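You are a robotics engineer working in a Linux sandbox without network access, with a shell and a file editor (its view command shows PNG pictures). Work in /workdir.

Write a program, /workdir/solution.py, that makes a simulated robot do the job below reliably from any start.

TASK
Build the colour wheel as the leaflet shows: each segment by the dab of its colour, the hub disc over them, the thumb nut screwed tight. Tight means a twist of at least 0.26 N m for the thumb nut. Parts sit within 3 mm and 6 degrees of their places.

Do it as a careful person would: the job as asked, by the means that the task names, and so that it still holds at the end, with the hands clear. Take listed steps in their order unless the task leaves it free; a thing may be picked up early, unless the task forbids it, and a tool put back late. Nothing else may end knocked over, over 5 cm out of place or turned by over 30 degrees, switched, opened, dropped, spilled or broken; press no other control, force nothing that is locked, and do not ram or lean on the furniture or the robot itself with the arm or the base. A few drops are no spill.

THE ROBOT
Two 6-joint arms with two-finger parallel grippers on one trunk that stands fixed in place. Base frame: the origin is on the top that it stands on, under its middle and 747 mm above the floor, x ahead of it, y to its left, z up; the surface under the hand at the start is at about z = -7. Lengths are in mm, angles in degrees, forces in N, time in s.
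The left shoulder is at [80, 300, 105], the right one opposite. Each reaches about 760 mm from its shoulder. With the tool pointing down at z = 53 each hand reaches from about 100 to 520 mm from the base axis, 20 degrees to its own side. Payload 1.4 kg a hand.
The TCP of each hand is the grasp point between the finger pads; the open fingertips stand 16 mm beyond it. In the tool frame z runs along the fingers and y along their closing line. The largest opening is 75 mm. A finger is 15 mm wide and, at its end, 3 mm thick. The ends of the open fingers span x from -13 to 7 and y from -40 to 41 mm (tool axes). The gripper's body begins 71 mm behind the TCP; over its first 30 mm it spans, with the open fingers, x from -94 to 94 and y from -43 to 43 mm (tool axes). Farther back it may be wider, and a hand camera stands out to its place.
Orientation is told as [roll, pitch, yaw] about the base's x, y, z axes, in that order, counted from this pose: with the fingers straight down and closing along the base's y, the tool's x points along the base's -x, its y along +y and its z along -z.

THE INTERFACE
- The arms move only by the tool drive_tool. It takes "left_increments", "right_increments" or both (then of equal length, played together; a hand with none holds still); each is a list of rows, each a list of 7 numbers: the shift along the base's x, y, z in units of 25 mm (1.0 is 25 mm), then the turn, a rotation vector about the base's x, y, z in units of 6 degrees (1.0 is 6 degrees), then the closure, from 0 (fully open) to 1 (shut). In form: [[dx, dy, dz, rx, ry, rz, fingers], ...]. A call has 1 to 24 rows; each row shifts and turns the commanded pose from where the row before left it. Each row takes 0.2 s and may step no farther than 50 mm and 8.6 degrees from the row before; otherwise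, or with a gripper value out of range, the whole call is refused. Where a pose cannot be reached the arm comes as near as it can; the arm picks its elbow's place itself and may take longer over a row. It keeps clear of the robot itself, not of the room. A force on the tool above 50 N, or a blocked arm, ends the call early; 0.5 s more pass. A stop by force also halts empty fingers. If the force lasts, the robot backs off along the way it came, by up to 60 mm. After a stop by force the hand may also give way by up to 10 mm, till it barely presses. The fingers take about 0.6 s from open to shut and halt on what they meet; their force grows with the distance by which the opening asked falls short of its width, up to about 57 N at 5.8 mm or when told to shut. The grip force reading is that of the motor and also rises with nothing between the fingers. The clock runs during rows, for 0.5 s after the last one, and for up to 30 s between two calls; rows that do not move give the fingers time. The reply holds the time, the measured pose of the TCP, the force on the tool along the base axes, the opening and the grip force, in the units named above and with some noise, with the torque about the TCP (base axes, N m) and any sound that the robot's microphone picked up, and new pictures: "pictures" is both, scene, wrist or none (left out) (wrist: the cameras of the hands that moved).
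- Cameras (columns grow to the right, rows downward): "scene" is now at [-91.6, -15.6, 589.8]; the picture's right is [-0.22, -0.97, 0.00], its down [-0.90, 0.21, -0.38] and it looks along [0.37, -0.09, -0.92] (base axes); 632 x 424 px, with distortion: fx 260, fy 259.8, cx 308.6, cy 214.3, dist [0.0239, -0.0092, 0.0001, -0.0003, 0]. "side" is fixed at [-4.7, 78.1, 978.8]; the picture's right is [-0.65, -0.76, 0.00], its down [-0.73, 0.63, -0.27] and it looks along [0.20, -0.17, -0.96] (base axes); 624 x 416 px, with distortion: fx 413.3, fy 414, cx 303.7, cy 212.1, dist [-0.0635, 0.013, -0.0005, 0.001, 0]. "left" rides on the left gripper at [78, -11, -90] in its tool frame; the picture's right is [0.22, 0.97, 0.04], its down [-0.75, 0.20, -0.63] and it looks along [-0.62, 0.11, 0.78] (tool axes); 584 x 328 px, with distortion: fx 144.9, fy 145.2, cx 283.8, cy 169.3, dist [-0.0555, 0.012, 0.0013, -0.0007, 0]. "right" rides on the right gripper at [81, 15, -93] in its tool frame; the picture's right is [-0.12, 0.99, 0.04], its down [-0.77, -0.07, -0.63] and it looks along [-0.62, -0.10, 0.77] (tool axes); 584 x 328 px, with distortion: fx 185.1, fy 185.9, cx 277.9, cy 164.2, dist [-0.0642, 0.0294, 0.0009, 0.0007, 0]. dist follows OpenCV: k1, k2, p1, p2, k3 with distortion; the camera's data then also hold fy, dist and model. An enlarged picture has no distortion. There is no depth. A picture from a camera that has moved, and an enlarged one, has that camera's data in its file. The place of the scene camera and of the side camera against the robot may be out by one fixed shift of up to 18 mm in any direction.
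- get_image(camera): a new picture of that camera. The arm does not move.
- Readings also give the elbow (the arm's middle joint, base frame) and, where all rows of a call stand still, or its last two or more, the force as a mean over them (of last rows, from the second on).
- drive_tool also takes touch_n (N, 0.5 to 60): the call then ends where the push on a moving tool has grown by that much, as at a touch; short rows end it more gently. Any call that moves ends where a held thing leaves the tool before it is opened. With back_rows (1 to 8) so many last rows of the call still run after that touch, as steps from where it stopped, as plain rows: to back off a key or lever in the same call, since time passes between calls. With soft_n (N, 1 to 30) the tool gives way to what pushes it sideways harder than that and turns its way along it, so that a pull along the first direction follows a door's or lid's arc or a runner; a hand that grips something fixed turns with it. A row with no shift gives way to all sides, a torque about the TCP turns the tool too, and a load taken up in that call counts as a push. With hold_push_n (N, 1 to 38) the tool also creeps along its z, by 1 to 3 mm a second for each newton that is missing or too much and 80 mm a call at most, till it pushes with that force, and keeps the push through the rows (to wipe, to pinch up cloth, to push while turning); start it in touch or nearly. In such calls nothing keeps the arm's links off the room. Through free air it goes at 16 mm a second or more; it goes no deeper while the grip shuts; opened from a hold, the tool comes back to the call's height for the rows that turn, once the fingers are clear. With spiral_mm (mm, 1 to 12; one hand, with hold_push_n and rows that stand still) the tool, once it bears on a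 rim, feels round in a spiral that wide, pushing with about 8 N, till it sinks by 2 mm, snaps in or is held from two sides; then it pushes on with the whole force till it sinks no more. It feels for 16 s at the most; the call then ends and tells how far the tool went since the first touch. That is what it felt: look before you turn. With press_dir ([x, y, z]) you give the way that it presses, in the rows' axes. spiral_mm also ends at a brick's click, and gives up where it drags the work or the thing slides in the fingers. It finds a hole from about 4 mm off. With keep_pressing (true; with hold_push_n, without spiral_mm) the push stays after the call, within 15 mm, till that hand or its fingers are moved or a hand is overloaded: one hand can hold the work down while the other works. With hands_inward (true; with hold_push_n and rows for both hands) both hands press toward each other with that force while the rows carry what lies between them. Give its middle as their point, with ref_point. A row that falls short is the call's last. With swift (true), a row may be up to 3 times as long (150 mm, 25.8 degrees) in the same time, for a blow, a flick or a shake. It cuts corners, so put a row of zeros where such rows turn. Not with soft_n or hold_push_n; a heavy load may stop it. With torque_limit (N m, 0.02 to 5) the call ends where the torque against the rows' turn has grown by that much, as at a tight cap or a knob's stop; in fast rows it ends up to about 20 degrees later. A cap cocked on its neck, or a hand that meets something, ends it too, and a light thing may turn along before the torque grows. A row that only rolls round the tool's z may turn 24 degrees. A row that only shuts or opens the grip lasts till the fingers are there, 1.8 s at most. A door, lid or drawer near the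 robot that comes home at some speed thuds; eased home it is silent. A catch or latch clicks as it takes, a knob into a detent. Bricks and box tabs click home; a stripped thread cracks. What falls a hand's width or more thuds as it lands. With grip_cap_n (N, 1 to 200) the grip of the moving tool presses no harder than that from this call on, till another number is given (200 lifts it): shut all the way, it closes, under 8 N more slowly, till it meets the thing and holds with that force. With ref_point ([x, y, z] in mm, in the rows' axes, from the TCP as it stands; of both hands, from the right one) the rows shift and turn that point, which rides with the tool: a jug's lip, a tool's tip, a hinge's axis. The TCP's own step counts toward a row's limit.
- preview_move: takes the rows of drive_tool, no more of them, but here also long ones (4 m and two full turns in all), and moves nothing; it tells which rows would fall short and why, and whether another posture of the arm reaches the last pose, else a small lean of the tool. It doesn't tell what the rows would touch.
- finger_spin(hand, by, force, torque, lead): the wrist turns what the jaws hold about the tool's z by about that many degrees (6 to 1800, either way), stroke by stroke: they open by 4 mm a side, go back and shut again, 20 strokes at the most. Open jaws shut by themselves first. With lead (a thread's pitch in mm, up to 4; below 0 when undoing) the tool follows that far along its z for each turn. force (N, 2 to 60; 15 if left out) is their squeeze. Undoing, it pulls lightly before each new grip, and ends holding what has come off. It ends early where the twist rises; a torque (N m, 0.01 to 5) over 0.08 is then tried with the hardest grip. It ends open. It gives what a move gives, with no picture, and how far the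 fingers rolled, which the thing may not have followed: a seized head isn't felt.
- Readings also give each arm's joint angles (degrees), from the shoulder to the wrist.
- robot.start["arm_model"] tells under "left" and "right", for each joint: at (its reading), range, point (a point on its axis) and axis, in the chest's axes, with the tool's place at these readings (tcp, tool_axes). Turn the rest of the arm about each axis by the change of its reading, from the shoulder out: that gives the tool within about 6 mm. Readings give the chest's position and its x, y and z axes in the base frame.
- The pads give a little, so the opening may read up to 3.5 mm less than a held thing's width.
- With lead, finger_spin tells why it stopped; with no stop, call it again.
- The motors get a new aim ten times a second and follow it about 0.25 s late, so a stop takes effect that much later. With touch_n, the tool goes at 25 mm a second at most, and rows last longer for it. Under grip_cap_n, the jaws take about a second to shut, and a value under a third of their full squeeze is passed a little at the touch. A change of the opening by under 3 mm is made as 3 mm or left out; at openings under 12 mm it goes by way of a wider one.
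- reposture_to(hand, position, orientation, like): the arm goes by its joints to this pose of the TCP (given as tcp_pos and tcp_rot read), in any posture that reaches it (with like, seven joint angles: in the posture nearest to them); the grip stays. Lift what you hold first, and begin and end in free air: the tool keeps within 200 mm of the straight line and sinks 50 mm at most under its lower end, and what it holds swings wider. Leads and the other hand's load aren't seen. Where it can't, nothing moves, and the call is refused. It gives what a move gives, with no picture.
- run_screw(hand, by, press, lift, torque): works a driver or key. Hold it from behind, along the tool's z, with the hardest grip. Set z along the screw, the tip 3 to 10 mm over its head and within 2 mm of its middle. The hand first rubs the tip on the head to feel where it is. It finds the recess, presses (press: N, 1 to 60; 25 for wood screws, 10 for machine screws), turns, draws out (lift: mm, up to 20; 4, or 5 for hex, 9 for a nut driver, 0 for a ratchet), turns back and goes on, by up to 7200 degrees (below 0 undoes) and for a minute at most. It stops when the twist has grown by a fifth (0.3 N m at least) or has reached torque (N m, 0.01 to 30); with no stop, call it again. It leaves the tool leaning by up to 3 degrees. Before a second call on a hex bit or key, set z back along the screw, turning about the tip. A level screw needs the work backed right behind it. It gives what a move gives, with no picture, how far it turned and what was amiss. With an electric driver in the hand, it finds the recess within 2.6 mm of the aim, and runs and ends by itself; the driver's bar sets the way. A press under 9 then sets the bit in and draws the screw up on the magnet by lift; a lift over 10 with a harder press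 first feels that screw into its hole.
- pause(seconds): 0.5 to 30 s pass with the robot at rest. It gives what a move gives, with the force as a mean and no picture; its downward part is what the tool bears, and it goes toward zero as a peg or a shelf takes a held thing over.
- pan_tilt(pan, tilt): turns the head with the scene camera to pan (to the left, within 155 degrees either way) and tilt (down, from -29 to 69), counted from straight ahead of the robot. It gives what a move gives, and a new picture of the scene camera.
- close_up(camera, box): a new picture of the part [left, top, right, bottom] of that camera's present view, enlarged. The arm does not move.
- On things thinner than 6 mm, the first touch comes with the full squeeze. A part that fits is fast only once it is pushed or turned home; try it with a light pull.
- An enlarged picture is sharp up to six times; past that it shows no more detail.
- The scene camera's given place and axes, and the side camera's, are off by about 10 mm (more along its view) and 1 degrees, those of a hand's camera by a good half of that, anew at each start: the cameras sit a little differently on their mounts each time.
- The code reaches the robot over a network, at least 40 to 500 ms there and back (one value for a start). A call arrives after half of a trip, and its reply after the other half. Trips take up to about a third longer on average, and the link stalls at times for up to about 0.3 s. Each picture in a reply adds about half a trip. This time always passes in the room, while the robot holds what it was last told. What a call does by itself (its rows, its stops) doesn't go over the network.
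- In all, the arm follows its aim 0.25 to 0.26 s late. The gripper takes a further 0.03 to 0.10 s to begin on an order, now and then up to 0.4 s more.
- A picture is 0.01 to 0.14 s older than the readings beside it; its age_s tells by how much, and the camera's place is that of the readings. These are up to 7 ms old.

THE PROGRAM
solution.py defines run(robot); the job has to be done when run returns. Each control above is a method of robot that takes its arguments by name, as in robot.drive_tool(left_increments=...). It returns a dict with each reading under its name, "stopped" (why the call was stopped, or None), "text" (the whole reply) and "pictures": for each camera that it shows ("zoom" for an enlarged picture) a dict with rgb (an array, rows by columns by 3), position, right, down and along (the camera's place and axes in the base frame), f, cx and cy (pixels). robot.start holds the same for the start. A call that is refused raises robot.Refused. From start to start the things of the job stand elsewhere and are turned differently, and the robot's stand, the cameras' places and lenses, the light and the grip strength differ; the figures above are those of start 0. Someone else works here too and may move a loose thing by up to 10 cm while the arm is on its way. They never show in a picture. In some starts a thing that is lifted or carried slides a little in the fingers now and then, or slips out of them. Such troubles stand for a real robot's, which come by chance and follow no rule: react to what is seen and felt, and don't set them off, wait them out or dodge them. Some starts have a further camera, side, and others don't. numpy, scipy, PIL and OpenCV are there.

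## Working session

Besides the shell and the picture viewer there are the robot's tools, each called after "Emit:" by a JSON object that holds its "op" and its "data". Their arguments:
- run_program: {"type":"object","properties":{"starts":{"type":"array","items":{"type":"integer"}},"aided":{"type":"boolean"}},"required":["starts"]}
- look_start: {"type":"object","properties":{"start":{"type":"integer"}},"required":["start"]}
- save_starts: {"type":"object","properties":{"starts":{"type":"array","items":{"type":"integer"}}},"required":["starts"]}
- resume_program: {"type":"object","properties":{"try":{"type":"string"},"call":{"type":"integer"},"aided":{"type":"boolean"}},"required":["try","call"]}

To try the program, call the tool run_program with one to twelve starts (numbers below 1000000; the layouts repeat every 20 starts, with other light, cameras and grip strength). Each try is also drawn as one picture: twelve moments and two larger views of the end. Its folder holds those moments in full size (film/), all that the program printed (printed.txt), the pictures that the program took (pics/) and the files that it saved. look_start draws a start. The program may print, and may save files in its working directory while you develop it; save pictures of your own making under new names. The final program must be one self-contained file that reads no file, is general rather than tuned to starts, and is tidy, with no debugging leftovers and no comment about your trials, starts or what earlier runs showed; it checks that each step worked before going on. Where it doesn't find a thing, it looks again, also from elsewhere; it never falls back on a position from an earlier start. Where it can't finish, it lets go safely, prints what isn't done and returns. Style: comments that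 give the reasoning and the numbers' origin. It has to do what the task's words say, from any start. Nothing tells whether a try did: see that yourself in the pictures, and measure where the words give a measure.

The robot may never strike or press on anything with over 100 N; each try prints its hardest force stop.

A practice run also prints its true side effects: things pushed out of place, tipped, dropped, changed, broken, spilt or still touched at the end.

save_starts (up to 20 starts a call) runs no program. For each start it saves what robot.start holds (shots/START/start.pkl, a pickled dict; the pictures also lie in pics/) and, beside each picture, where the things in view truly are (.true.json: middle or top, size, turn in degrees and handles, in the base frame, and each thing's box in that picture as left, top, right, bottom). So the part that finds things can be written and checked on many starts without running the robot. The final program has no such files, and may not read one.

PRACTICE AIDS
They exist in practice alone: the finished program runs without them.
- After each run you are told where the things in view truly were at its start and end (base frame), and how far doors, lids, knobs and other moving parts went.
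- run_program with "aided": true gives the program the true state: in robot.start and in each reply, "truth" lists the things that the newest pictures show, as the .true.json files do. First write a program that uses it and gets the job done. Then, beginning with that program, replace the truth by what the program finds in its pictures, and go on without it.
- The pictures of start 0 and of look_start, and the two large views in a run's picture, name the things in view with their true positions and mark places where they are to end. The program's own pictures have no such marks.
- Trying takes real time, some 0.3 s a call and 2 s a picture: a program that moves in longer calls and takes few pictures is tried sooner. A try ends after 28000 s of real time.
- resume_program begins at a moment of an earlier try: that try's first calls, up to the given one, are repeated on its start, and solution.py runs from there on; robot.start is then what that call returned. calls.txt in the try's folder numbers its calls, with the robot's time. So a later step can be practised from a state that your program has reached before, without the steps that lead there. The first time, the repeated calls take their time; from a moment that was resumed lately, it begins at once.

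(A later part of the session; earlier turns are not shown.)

Emit:
{"op": "run_program", "data": {"starts": [61000,72101,83202,94303,105404,216505,327606,438707,549808,650909,761010,872111]}}

```text
start 61000: the program ran to its end; ended at 517 s after 312 calls; force stops 0; side effects: none; picture: runs/035_start61000/film.png
truly, at the start (base frame, mm): red segment middle [231.0, 219.0, 28.0], turned -137.0 degrees; orange segment middle [205.0, -246.0, 28.0], turned 78.0 degrees; yellow segment middle [295.0, 146.0, 28.0], turned -172.0 degrees; green segment middle [192.0, 118.0, 28.0], turned 90.0 degrees; blue segment middle [240.0, -341.0, 28.0], turned 9.0 degrees; purple segment middle [335.0, -204.0, 28.0], turned 84.0 degrees; hub disc middle [332.0, 210.0, 24.0], turned -104.0 degrees; thumb nut middle [373.0, -279.0, 23.0], turned 117.0 degrees; colour wheel leaflet middle [549.0, -89.0, 116.0], turned -82.0 degrees; colour wheel work board middle [267.0, -52.0, 10.0], turned -86.0 degrees; colour wheel frame middle [238.0, -54.0, 38.0], turned -86.0 degrees; round wax brush middle [37.0, -496.0, 72.0], turned 108.0 degrees
truly, at the end (base frame, mm): red segment middle [284.0, -52.0, 45.0], turned -87.0 degrees; orange segment middle [263.0, -94.0, 45.0], turned -147.0 degrees; yellow segment middle [217.0, -95.0, 45.0], turned 153.0 degrees; green segment middle [192.0, -56.0, 45.0], turned 93.0 degrees; blue segment middle [213.0, -15.0, 45.0], turned 33.0 degrees; purple segment middle [260.0, -13.0, 45.0], turned -27.0 degrees; hub disc middle [238.0, -54.0, 47.0], turned -154.0 degrees; thumb nut middle [238.0, -54.0, 61.0], turned 24.0 degrees; round wax brush middle [37.0, -496.0, 72.0], turned 108.0 degrees; colour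 wheel frame middle [238.0, -54.0, 38.0], turned -87.0 degrees; colour wheel work board middle [267.0, -52.0, 10.0], turned -86.0 degrees; colour wheel leaflet middle [549.0, -89.0, 116.0], turned -82.0 degrees
Looking again: the purple segment is not where it seemed to be.
The wheel is built, with a twist of 0.45 N m on the thumb nut.

start 72101: the program ran to its end; ended at 527 s after 330 calls; force stops 0; side effects: none; picture: runs/035_start72101/film.png
truly, at the start (base frame, mm): red segment middle [330.0, 199.0, 31.0], turned -140.0 degrees; orange segment middle [358.0, -269.0, 31.0], turned 95.0 degrees; yellow segment middle [257.0, -347.0, 31.0], turned -107.0 degrees; green segment middle [390.0, 95.0, 31.0], turned -130.0 degrees; blue segment middle [250.0, 126.0, 31.0], turned 150.0 degrees; purple segment middle [256.0, -246.0, 31.0], turned -20.0 degrees; hub disc middle [440.0, 173.0, 27.0], turned -154.0 degrees; thumb nut middle [404.0, -350.0, 26.0], turned 177.0 degrees; colour wheel work board middle [338.0, -80.0, 13.0], turned -94.0 degrees; colour wheel frame middle [309.0, -78.0, 41.0], turned -94.0 degrees; round wax brush middle [645.0, -452.0, 75.0], turned -39.0 degrees; colour wheel leaflet middle [619.0, -93.0, 126.0], turned -99.0 degrees
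truly, at the end (base frame, mm): red segment middle [355.0, -82.0, 48.0], turned -95.0 degrees; orange segment middle [328.0, -120.0, 48.0], turned -155.0 degrees; yellow segment middle [282.0, -116.0, 48.0], turned 145.0 degrees; green segment middle [263.0, -74.0, 48.0], turned 85.0 degrees; blue segment middle [290.0, -35.0, 48.0], turned 25.0 degrees; purple segment middle [336.0, -39.0, 48.0], turned -35.0 degrees; hub disc middle [309.0, -77.0, 50.0], turned 31.0 degrees; thumb nut middle [309.0, -78.0, 64.0], turned 70.0 degrees; colour wheel frame middle [309.0, -78.0, 41.0], turned -95.0 degrees; colour wheel work board middle [338.0, -80.0, 13.0], turned -94.0 degrees; round wax brush middle [645.0, -452.0, 75.0], turned -39.0 degrees; colour wheel leaflet middle [619.0, -93.0, 126.0], turned -99.0 degrees
The wheel is built, with a twist of 0.43 N m on the thumb nut.

start 83202: the program ran to its end; ended at 514 s after 325 calls; force stops 0; side effects: none; picture: runs/035_start83202/film.png
truly, at the start (base frame, mm): red segment middle [319.0, 314.0, 34.0], turned 178.0 degrees; orange segment middle [256.0, 233.0, 34.0], turned -37.0 degrees; yellow segment middle [259.0, -115.0, 34.0], turned -142.0 degrees; green segment middle [302.0, -226.0, 34.0], turned 75.0 degrees; blue segment middle [338.0, -145.0, 34.0], turned -170.0 degrees; purple segment middle [372.0, 194.0, 34.0], turned 104.0 degrees; hub disc middle [428.0, 287.0, 30.0], turned -122.0 degrees; thumb nut middle [394.0, -205.0, 29.0], turned -86.0 degrees; white paint pot middle [483.0, 487.0, 65.0], turned 178.0 degrees; colour wheel work board middle [337.0, 39.0, 16.0], turned -92.0 degrees; colour wheel frame middle [309.0, 40.0, 44.0], turned -92.0 degrees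; colour wheel leaflet middle [622.0, 107.0, 128.0], turned -94.0 degrees; teal t-shirt middle [564.0, -641.0, 36.0], its own corners (two of the hem, then the upper outer ends) [[485.0, -642.0, 6.0], [557.0, -637.0, 6.0], [609.0, -741.0, 5.0], [512.0, -562.0, 5.0]], the middle of its top edge [647.0, -667.0, 9.0], 20% lying open; wash basket middle [561.0, -650.0, 41.0], turned -92.0 degrees
truly, at the end (base frame, mm): red segment middle [354.0, 38.0, 51.0], turned -93.0 degrees; orange segment middle [329.0, 0.0, 51.0], turned -153.0 degrees; yellow segment middle [283.0, 2.0, 51.0], turned 147.0 degrees; green segment middle [263.0, 42.0, 51.0], turned 87.0 degrees; blue segment middle [289.0, 81.0, 51.0], turned 27.0 degrees; purple segment middle [334.0, 79.0, 51.0], turned -33.0 degrees; hub disc middle [309.0, 41.0, 52.0], turned -164.0 degrees; thumb nut middle [309.0, 40.0, 66.0], turned -170.0 degrees; white paint pot middle [483.0, 487.0, 65.0], turned 178.0 degrees; colour wheel frame middle [309.0, 40.0, 44.0], turned -93.0 degrees; colour wheel work board middle [337.0, 39.0, 16.0], turned -92.0 degrees; folded teal t-shirt middle [134.0, -693.0, 31.0], turned -91.0 degrees; folded teal t-shirt middle [144.0, -689.0, 9.0], turned -94.0 degrees
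The wheel is built, with a twist of 0.45 N m on the thumb nut.

start 94303: the program ran to its end; ended at 523 s after 296 calls; force stops 0; side effects: none; picture: runs/035_start94303/film.png
truly, at the start (base frame, mm): red segment middle [329.0, -270.0, 32.0], turned -128.0 degrees; orange segment middle [307.0, 210.0, 32.0], turned 3.0 degrees; yellow segment middle [373.0, 147.0, 32.0], turned 92.0 degrees; green segment middle [293.0, -201.0, 32.0], turned 38.0 degrees; blue segment middle [237.0, 150.0, 32.0], turned -16.0 degrees; purple segment middle [381.0, -191.0, 32.0], turned -129.0 degrees; hub disc middle [407.0, 221.0, 29.0], turned -89.0 degrees; thumb nut middle [430.0, -258.0, 28.0], turned -45.0 degrees; colour wheel frame middle [316.0, -33.0, 42.0], turned -86.0 degrees; colour wheel work board middle [344.0, -31.0, 15.0], turned -86.0 degrees; colour wheel leaflet middle [612.0, 41.0, 128.0], turned -82.0 degrees
truly, at the end (base frame, mm): red segment middle [361.0, -30.0, 49.0], turned -87.0 degrees; orange segment middle [341.0, -71.0, 49.0], turned -147.0 degrees; yellow segment middle [296.0, -72.0, 49.0], turned 153.0 degrees; green segment middle [272.0, -35.0, 49.0], turned 93.0 degrees; blue segment middle [292.0, 5.0, 49.0], turned 33.0 degrees; purple segment middle [337.0, 7.0, 49.0], turned -27.0 degrees; hub disc middle [316.0, -33.0, 51.0], turned 171.0 degrees; thumb nut middle [316.0, -33.0, 65.0], turned 169.0 degrees; colour wheel frame middle [316.0, -33.0, 42.0], turned -87.0 degrees; colour wheel work board middle [344.0, -31.0, 15.0], turned -86.0 degrees
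The wheel is built, with a twist of 0.46 N m on the thumb nut.

start 105404: the program ran to its end; ended at 522 s after 318 calls; force stops 0; side effects: none; picture: runs/035_start105404/film.png
truly, at the start (base frame, mm): red segment middle [275.0, 115.0, 27.0], turned 98.0 degrees; orange segment middle [386.0, 102.0, 27.0], turned -58.0 degrees; yellow segment middle [354.0, -235.0, 27.0], turned -46.0 degrees; green segment middle [279.0, -249.0, 27.0], turned 64.0 degrees; blue segment middle [313.0, 240.0, 27.0], turned -136.0 degrees; purple segment middle [332.0, -326.0, 27.0], turned -119.0 degrees; hub disc middle [440.0, 208.0, 24.0], turned -129.0 degrees; thumb nut middle [447.0, -294.0, 22.0], turned -38.0 degrees; colour wheel frame middle [326.0, -57.0, 38.0], turned -90.0 degrees; colour wheel work board middle [356.0, -57.0, 9.0], turned -90.0 degrees; water cup middle [115.0, -483.0, 43.0], turned -133.0 degrees; colour wheel leaflet middle [635.0, -22.0, 120.0], turned -85.0 degrees
truly, at the end (base frame, mm): red segment middle [374.0, -57.0, 45.0], turned -91.0 degrees; orange segment middle [349.0, -98.0, 45.0], turned -151.0 degrees; yellow segment middle [302.0, -97.0, 45.0], turned 149.0 degrees; green segment middle [278.0, -56.0, 45.0], turned 89.0 degrees; blue segment middle [303.0, -15.0, 45.0], turned 29.0 degrees; purple segment middle [351.0, -16.0, 45.0], turned -31.0 degrees; hub disc middle [327.0, -57.0, 47.0], turned -130.0 degrees; thumb nut middle [326.0, -57.0, 62.0], turned 76.0 degrees; water cup middle [115.0, -483.0, 43.0], turned -133.0 degrees; colour wheel frame middle [326.0, -57.0, 38.0], turned -91.0 degrees; colour wheel work board middle [356.0, -57.0, 9.0], turned -90.0 degrees
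The wheel is built, with a twist of 0.52 N m on the thumb nut.

start 216505: the program ran to its end; ended at 528 s after 310 calls; force stops 0; side effects: none; picture: runs/035_start216505/film.png
truly, at the start (base frame, mm): red segment middle [227.0, 201.0, 30.0], turned -107.0 degrees; orange segment middle [359.0, 160.0, 30.0], turned -116.0 degrees; yellow segment middle [259.0, 279.0, 30.0], turned -161.0 degrees; green segment middle [359.0, -133.0, 30.0], turned -133.0 degrees; blue segment middle [313.0, -231.0, 30.0], turned 122.0 degrees; purple segment middle [239.0, -159.0, 30.0], turned -44.0 degrees; hub disc middle [389.0, 258.0, 27.0], turned -87.0 degrees; thumb nut middle [398.0, -205.0, 25.0], turned -137.0 degrees; water cup middle [667.0, 349.0, 48.0], turned 96.0 degrees; colour wheel work board middle [321.0, 9.0, 13.0], turned -87.0 degrees; colour wheel frame middle [293.0, 8.0, 40.0], turned -87.0 degrees; colour wheel leaflet middle [603.0, 31.0, 123.0], turned -97.0 degrees; teal t-shirt middle [603.0, -650.0, 34.0], its own corners (two of the hem, then the upper outer ends) [[525.0, -658.0, 3.0], [596.0, -647.0, 3.0], [657.0, -746.0, 3.0], [545.0, -576.0, 3.0]], the middle of its top edge [688.0, -669.0, 7.0], 20% lying open; wash basket middle [601.0, -660.0, 40.0], turned -87.0 degrees
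truly, at the end (base frame, mm): red segment middle [338.0, 9.0, 47.0], turned -89.0 degrees; orange segment middle [317.0, -30.0, 47.0], turned -149.0 degrees; yellow segment middle [272.0, -31.0, 47.0], turned 151.0 degrees; green segment middle [249.0, 7.0, 47.0], turned 91.0 degrees; blue segment middle [270.0, 45.0, 47.0], turned 31.0 degrees; purple segment middle [315.0, 47.0, 47.0], turned -29.0 degrees; hub disc middle [293.0, 8.0, 49.0], turned -131.0 degrees; thumb nut middle [293.0, 8.0, 62.0], turned -68.0 degrees; colour wheel frame middle [293.0, 8.0, 40.0], turned -89.0 degrees; colour wheel work board middle [321.0, 9.0, 13.0], turned -87.0 degrees; folded teal t-shirt middle [179.0, -738.0, 28.0], turned -86.0 degrees; folded teal t-shirt middle [189.0, -733.0, 7.0], turned -89.0 degrees
The wheel is built, with a twist of 0.46 N m on the thumb nut.

start 327606: the program ran to its end; ended at 516 s after 311 calls; force stops 0; side effects: none; picture: runs/035_start327606/film.png
truly, at the start (base frame, mm): red segment middle [371.0, 103.0, 26.0], turned -180.0 degrees; orange segment middle [201.0, -189.0, 26.0], turned 180.0 degrees; yellow segment middle [299.0, -223.0, 26.0], turned 91.0 degrees; green segment middle [300.0, 221.0, 26.0], turned -95.0 degrees; blue segment middle [235.0, 122.0, 26.0], turned 23.0 degrees; purple segment middle [203.0, -282.0, 26.0], turned -115.0 degrees; hub disc middle [402.0, 196.0, 23.0], turned 146.0 degrees; thumb nut middle [331.0, -301.0, 22.0], turned -133.0 degrees; colour wheel leaflet middle [568.0, -159.0, 120.0], turned -99.0 degrees; round wax brush middle [645.0, 161.0, 72.0], turned -18.0 degrees; colour wheel work board middle [293.0, -42.0, 9.0], turned -97.0 degrees;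 colour wheel frame middle [265.0, -38.0, 36.0], turned -97.0 degrees
truly, at the end (base frame, mm): red segment middle [310.0, -45.0, 43.0], turned -98.0 degrees; orange segment middle [282.0, -80.0, 43.0], turned -157.0 degrees; yellow segment middle [237.0, -74.0, 43.0], turned 142.0 degrees; green segment middle [221.0, -32.0, 43.0], turned 82.0 degrees; blue segment middle [248.0, 4.0, 43.0], turned 21.0 degrees; purple segment middle [293.0, -2.0, 43.0], turned -38.0 degrees; hub disc middle [265.0, -38.0, 45.0], turned 110.0 degrees; thumb nut middle [265.0, -38.0, 59.0], turned 141.0 degrees; colour wheel frame middle [265.0, -38.0, 36.0], turned -98.0 degrees; colour wheel work board middle [293.0, -42.0, 9.0], turned -97.0 degrees; colour wheel leaflet middle [568.0, -159.0, 120.0], turned -99.0 degrees
The wheel is built, with a twist of 0.47 N m on the thumb nut.

start 438707: the program ran to its end; ended at 559 s after 328 calls; force stops 0; side effects: none; picture: runs/035_start438707/film.png
truly, at the start (base frame, mm): red segment middle [239.0, -154.0, 30.0], turned 93.0 degrees; orange segment middle [372.0, -166.0, 30.0], turned -167.0 degrees; yellow segment middle [361.0, 195.0, 30.0], turned 141.0 degrees; green segment middle [225.0, 205.0, 30.0], turned 177.0 degrees; blue segment middle [245.0, 286.0, 30.0], turned -6.0 degrees; purple segment middle [282.0, -266.0, 30.0], turned -67.0 degrees; hub disc middle [381.0, 287.0, 26.0], turned -39.0 degrees; thumb nut middle [423.0, -219.0, 25.0], turned 13.0 degrees; colour wheel work board middle [315.0, 23.0, 12.0], turned -86.0 degrees; colour wheel frame middle [286.0, 21.0, 40.0], turned -86.0 degrees; colour wheel leaflet middle [597.0, 48.0, 118.0], turned -93.0 degrees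; round wax brush middle [108.0, 497.0, 74.0], turned 127.0 degrees; teal t-shirt middle [611.0, -629.0, 32.0], its own corners (two of the hem, then the upper outer ends) [[533.0, -639.0, 1.0], [604.0, -626.0, 1.0], [667.0, -725.0, 1.0], [552.0, -556.0, 1.0]], the middle of its top edge [697.0, -647.0, 5.0], 20% lying open; wash basket middle [609.0, -639.0, 38.0], turned -86.0 degrees
truly, at the end (base frame, mm): red segment middle [332.0, 24.0, 47.0], turned -87.0 degrees; orange segment middle [310.0, -18.0, 47.0], turned -147.0 degrees; yellow segment middle [264.0, -20.0, 47.0], turned 153.0 degrees; green segment middle [239.0, 20.0, 47.0], turned 93.0 degrees; blue segment middle [261.0, 61.0, 47.0], turned 32.0 degrees; purple segment middle [308.0, 63.0, 47.0], turned -28.0 degrees; hub disc middle [285.0, 22.0, 49.0], turned -85.0 degrees; thumb nut middle [286.0, 21.0, 63.0], turned 56.0 degrees; round wax brush middle [108.0, 497.0, 74.0], turned 127.0 degrees; colour wheel frame middle [286.0, 21.0, 40.0], turned -87.0 degrees; colour wheel work board middle [315.0, 23.0, 12.0], turned -86.0 degrees; folded teal t-shirt middle [189.0, -726.0, 26.0], turned -85.0 degrees; folded teal t-shirt middle [198.0, -722.0, 5.0], turned -88.0 degrees
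The wheel is built, with a twist of 0.48 N m on the thumb nut.

start 549808: the program ran to its end; ended at 511 s after 320 calls; force stops 0; side effects: none; picture: runs/035_start549808/film.png
truly, at the start (base frame, mm): red segment middle [294.0, 300.0, 32.0], turned -56.0 degrees; orange segment middle [224.0, 238.0, 32.0], turned -89.0 degrees; yellow segment middle [356.0, 220.0, 32.0], turned 99.0 degrees; green segment middle [240.0, -235.0, 32.0], turned -39.0 degrees; blue segment middle [193.0, -102.0, 32.0], turned -153.0 degrees; purple segment middle [330.0, -145.0, 32.0], turned 69.0 degrees; hub disc middle [411.0, 286.0, 29.0], turned -158.0 degrees; thumb nut middle [324.0, -202.0, 27.0], turned 117.0 degrees; round wax brush middle [567.0, -340.0, 77.0], turned 141.0 degrees; teal paint pot middle [654.0, 348.0, 64.0], turned 91.0 degrees; colour wheel work board middle [302.0, 43.0, 14.0], turned -96.0 degrees; colour wheel frame middle [273.0, 46.0, 42.0], turned -96.0 degrees; colour wheel leaflet middle [576.0, 4.0, 123.0], turned -91.0 degrees; teal t-shirt middle [479.0, -651.0, 35.0], its own corners (two of the hem, then the upper outer ends) [[399.0, -647.0, 4.0], [472.0, -647.0, 4.0], [517.0, -755.0, 4.0], [433.0, -569.0, 4.0]], the middle of its top edge [559.0, -683.0, 8.0], 20% lying open; wash basket middle [475.0, -660.0, 42.0], turned -96.0 degrees
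truly, at the end (base frame, mm): red segment middle [319.0, 40.0, 49.0], turned -98.0 degrees; orange segment middle [291.0, 4.0, 49.0], turned -158.0 degrees; yellow segment middle [245.0, 10.0, 49.0], turned 142.0 degrees; green segment middle [227.0, 52.0, 49.0], turned 82.0 degrees; blue segment middle [256.0, 89.0, 49.0], turned 22.0 degrees; purple segment middle [301.0, 83.0, 49.0], turned -38.0 degrees; hub disc middle [273.0, 47.0, 51.0], turned 155.0 degrees; thumb nut middle [273.0, 46.0, 65.0], turned 170.0 degrees; colour wheel frame middle [273.0, 46.0, 42.0], turned -98.0 degrees; round wax brush middle [567.0, -340.0, 77.0], turned 141.0 degrees; colour wheel work board middle [302.0, 43.0, 14.0], turned -96.0 degrees; folded teal t-shirt middle [45.0, -673.0, 29.0], turned -95.0 degrees; folded teal t-shirt middle [56.0, -670.0, 8.0], turned -98.0 degrees; teal t-shirt middle [479.0, -651.0, 35.0], its own corners (two of the hem, then the upper outer ends) [[399.0, -647.0, 4.0], [472.0, -647.0, 4.0], [517.0, -755.0, 4.0], [433.0, -569.0, 4.0]], the middle of its top edge [559.0, -683.0, 8.0], 20% lying open; wash basket middle [475.0, -660.0, 42.0], turned -96.0 degrees; teal paint pot middle [654.0, 348.0, 64.0], turned 91.0 degrees
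Looking again: the yellow segment is not where it seemed to be.
The wheel is built, with a twist of 0.44 N m on the thumb nut.

start 650909: the program ran to its end; ended at 500 s after 300 calls; force stops 0; side effects: none; picture: runs/035_start650909/film.png
truly, at the start (base frame, mm): red segment middle [245.0, -95.0, 33.0], turned -124.0 degrees; orange segment middle [393.0, 214.0, 33.0], turned -13.0 degrees; yellow segment middle [294.0, -236.0, 33.0], turned 73.0 degrees; green segment middle [305.0, 340.0, 33.0], turned 112.0 degrees; blue segment middle [385.0, -121.0, 33.0], turned 50.0 degrees; purple segment middle [254.0, 214.0, 33.0], turned -139.0 degrees; hub disc middle [438.0, 303.0, 29.0], turned 60.0 degrees; thumb nut middle [411.0, -184.0, 28.0], turned 166.0 degrees; colour wheel frame middle [313.0, 52.0, 43.0], turned -93.0 degrees; colour wheel work board middle [342.0, 50.0, 15.0], turned -93.0 degrees; colour wheel leaflet middle [624.0, 79.0, 123.0], turned -99.0 degrees; teal t-shirt middle [558.0, -633.0, 35.0], its own corners (two of the hem, then the upper outer ends) [[479.0, -633.0, 4.0], [551.0, -629.0, 4.0], [602.0, -734.0, 4.0], [508.0, -553.0, 4.0]], the middle of its top edge [641.0, -660.0, 8.0], 20% lying open; wash basket middle [555.0, -642.0, 41.0], turned -93.0 degrees
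truly, at the end (base frame, mm): red segment middle [359.0, 49.0, 50.0], turned -94.0 degrees; orange segment middle [332.0, 10.0, 50.0], turned -154.0 degrees; yellow segment middle [286.0, 14.0, 50.0], turned 146.0 degrees; green segment middle [265.0, 56.0, 50.0], turned 86.0 degrees; blue segment middle [292.0, 93.0, 50.0], turned 26.0 degrees; purple segment middle [338.0, 90.0, 50.0], turned -34.0 degrees; hub disc middle [312.0, 53.0, 52.0], turned 11.0 degrees; thumb nut middle [312.0, 52.0, 66.0], turned 105.0 degrees; colour wheel frame middle [312.0, 52.0, 43.0], turned -94.0 degrees; colour wheel work board middle [342.0, 51.0, 15.0], turned -93.0 degrees; folded teal t-shirt middle [127.0, -679.0, 29.0], turned -92.0 degrees; folded teal t-shirt middle [137.0, -675.0, 8.0], turned -94.0 degrees
The wheel is built, with a twist of 0.44 N m on the thumb nut.

start 761010: the program ran to its end; ended at 564 s after 323 calls; force stops 0; side effects: none; picture: runs/035_start761010/film.png
truly, at the start (base frame, mm): red segment middle [266.0, 239.0, 31.0], turned -141.0 degrees; orange segment middle [340.0, 143.0, 31.0], turned -102.0 degrees; yellow segment middle [339.0, -194.0, 31.0], turned -137.0 degrees; green segment middle [203.0, -200.0, 31.0], turned -103.0 degrees; blue segment middle [244.0, -287.0, 31.0], turned 70.0 degrees; purple segment middle [218.0, 166.0, 31.0], turned 176.0 degrees; hub disc middle [382.0, 232.0, 28.0], turned -49.0 degrees; thumb nut middle [354.0, -291.0, 26.0], turned 127.0 degrees; white paint pot middle [597.0, -315.0, 62.0], turned 67.0 degrees; colour wheel work board middle [294.0, -18.0, 13.0], turned -92.0 degrees; colour wheel frame middle [265.0, -17.0, 41.0], turned -92.0 degrees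; colour wheel leaflet middle [582.0, 27.0, 120.0], turned -88.0 degrees; teal t-shirt middle [526.0, -696.0, 33.0], its own corners (two of the hem, then the upper outer ends) [[447.0, -698.0, 3.0], [520.0, -692.0, 3.0], [572.0, -796.0, 2.0], [474.0, -618.0, 2.0]], the middle of its top edge [609.0, -722.0, 6.0], 20% lying open; wash basket middle [523.0, -706.0, 38.0], turned -92.0 degrees
truly, at the end (base frame, mm): red segment middle [310.0, -20.0, 48.0], turned -93.0 degrees; orange segment middle [286.0, -59.0, 48.0], turned -153.0 degrees; yellow segment middle [240.0, -56.0, 48.0], turned 148.0 degrees; green segment middle [220.0, -15.0, 48.0], turned 87.0 degrees; blue segment middle [244.0, 23.0, 48.0], turned 27.0 degrees; purple segment middle [290.0, 21.0, 48.0], turned -33.0 degrees; hub disc middle [264.0, -17.0, 50.0], turned -96.0 degrees; thumb nut middle [265.0, -17.0, 64.0], turned 6.0 degrees; colour wheel frame middle [265.0, -17.0, 41.0], turned -93.0 degrees; white paint pot middle [597.0, -315.0, 62.0], turned 67.0 degrees; colour wheel work board middle [294.0, -18.0, 13.0], turned -92.0 degrees
The wheel is built, with a twist of 0.47 N m on the thumb nut.

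start 872111: the program ran to its end; ended at 510 s after 302 calls; force stops 0; side effects: none; picture: runs/035_start872111/film.png
truly, at the start (base frame, mm): red segment middle [371.0, 180.0, 34.0], turned -155.0 degrees; orange segment middle [215.0, -184.0, 34.0], turned -178.0 degrees; yellow segment middle [293.0, 293.0, 34.0], turned -137.0 degrees; green segment middle [247.0, 183.0, 34.0], turned 91.0 degrees; blue segment middle [266.0, -265.0, 34.0], turned -10.0 degrees; purple segment middle [323.0, -186.0, 34.0], turned -108.0 degrees; hub disc middle [421.0, 254.0, 30.0], turned 8.0 degrees; thumb nut middle [383.0, -243.0, 29.0], turned -38.0 degrees; teal paint pot middle [300.0, -456.0, 64.0], turned -150.0 degrees; round wax brush middle [155.0, -466.0, 78.0], turned -19.0 degrees; colour wheel work board middle [318.0, -2.0, 15.0], turned -94.0 degrees; colour wheel frame middle [289.0, 0.0, 44.0], turned -94.0 degrees; colour wheel leaflet middle [614.0, 25.0, 121.0], turned -95.0 degrees; teal t-shirt middle [524.0, -689.0, 34.0], its own corners (two of the hem, then the upper outer ends) [[445.0, -688.0, 4.0], [517.0, -685.0, 4.0], [566.0, -791.0, 4.0], [475.0, -608.0, 4.0]], the middle of its top edge [606.0, -717.0, 8.0], 20% lying open; wash basket middle [520.0, -698.0, 37.0], turned -94.0 degrees
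truly, at the end (base frame, mm): red segment middle [336.0, -5.0, 52.0], turned -95.0 degrees; orange segment middle [308.0, -43.0, 52.0], turned -155.0 degrees; yellow segment middle [262.0, -38.0, 52.0], turned 145.0 degrees; green segment middle [242.0, 4.0, 52.0], turned 85.0 degrees; blue segment middle [269.0, 43.0, 52.0], turned 25.0 degrees; purple segment middle [316.0, 39.0, 52.0], turned -35.0 degrees; hub disc middle [288.0, 0.0, 53.0], turned -35.0 degrees; thumb nut middle [289.0, 0.0, 68.0], turned 71.0 degrees; teal paint pot middle [300.0, -456.0, 64.0], turned -150.0 degrees; round wax brush middle [155.0, -466.0, 78.0], turned -19.0 degrees; colour wheel frame middle [289.0, 0.0, 44.0], turned -95.0 degrees; colour wheel work board middle [318.0, -2.0, 15.0], turned -94.0 degrees; folded teal t-shirt middle [92.0, -728.0, 29.0], turned -93.0 degrees
Looking again: the blue segment is not where it seemed to be.
The wheel is built, with a twist of 0.48 N m on the thumb nut.
```

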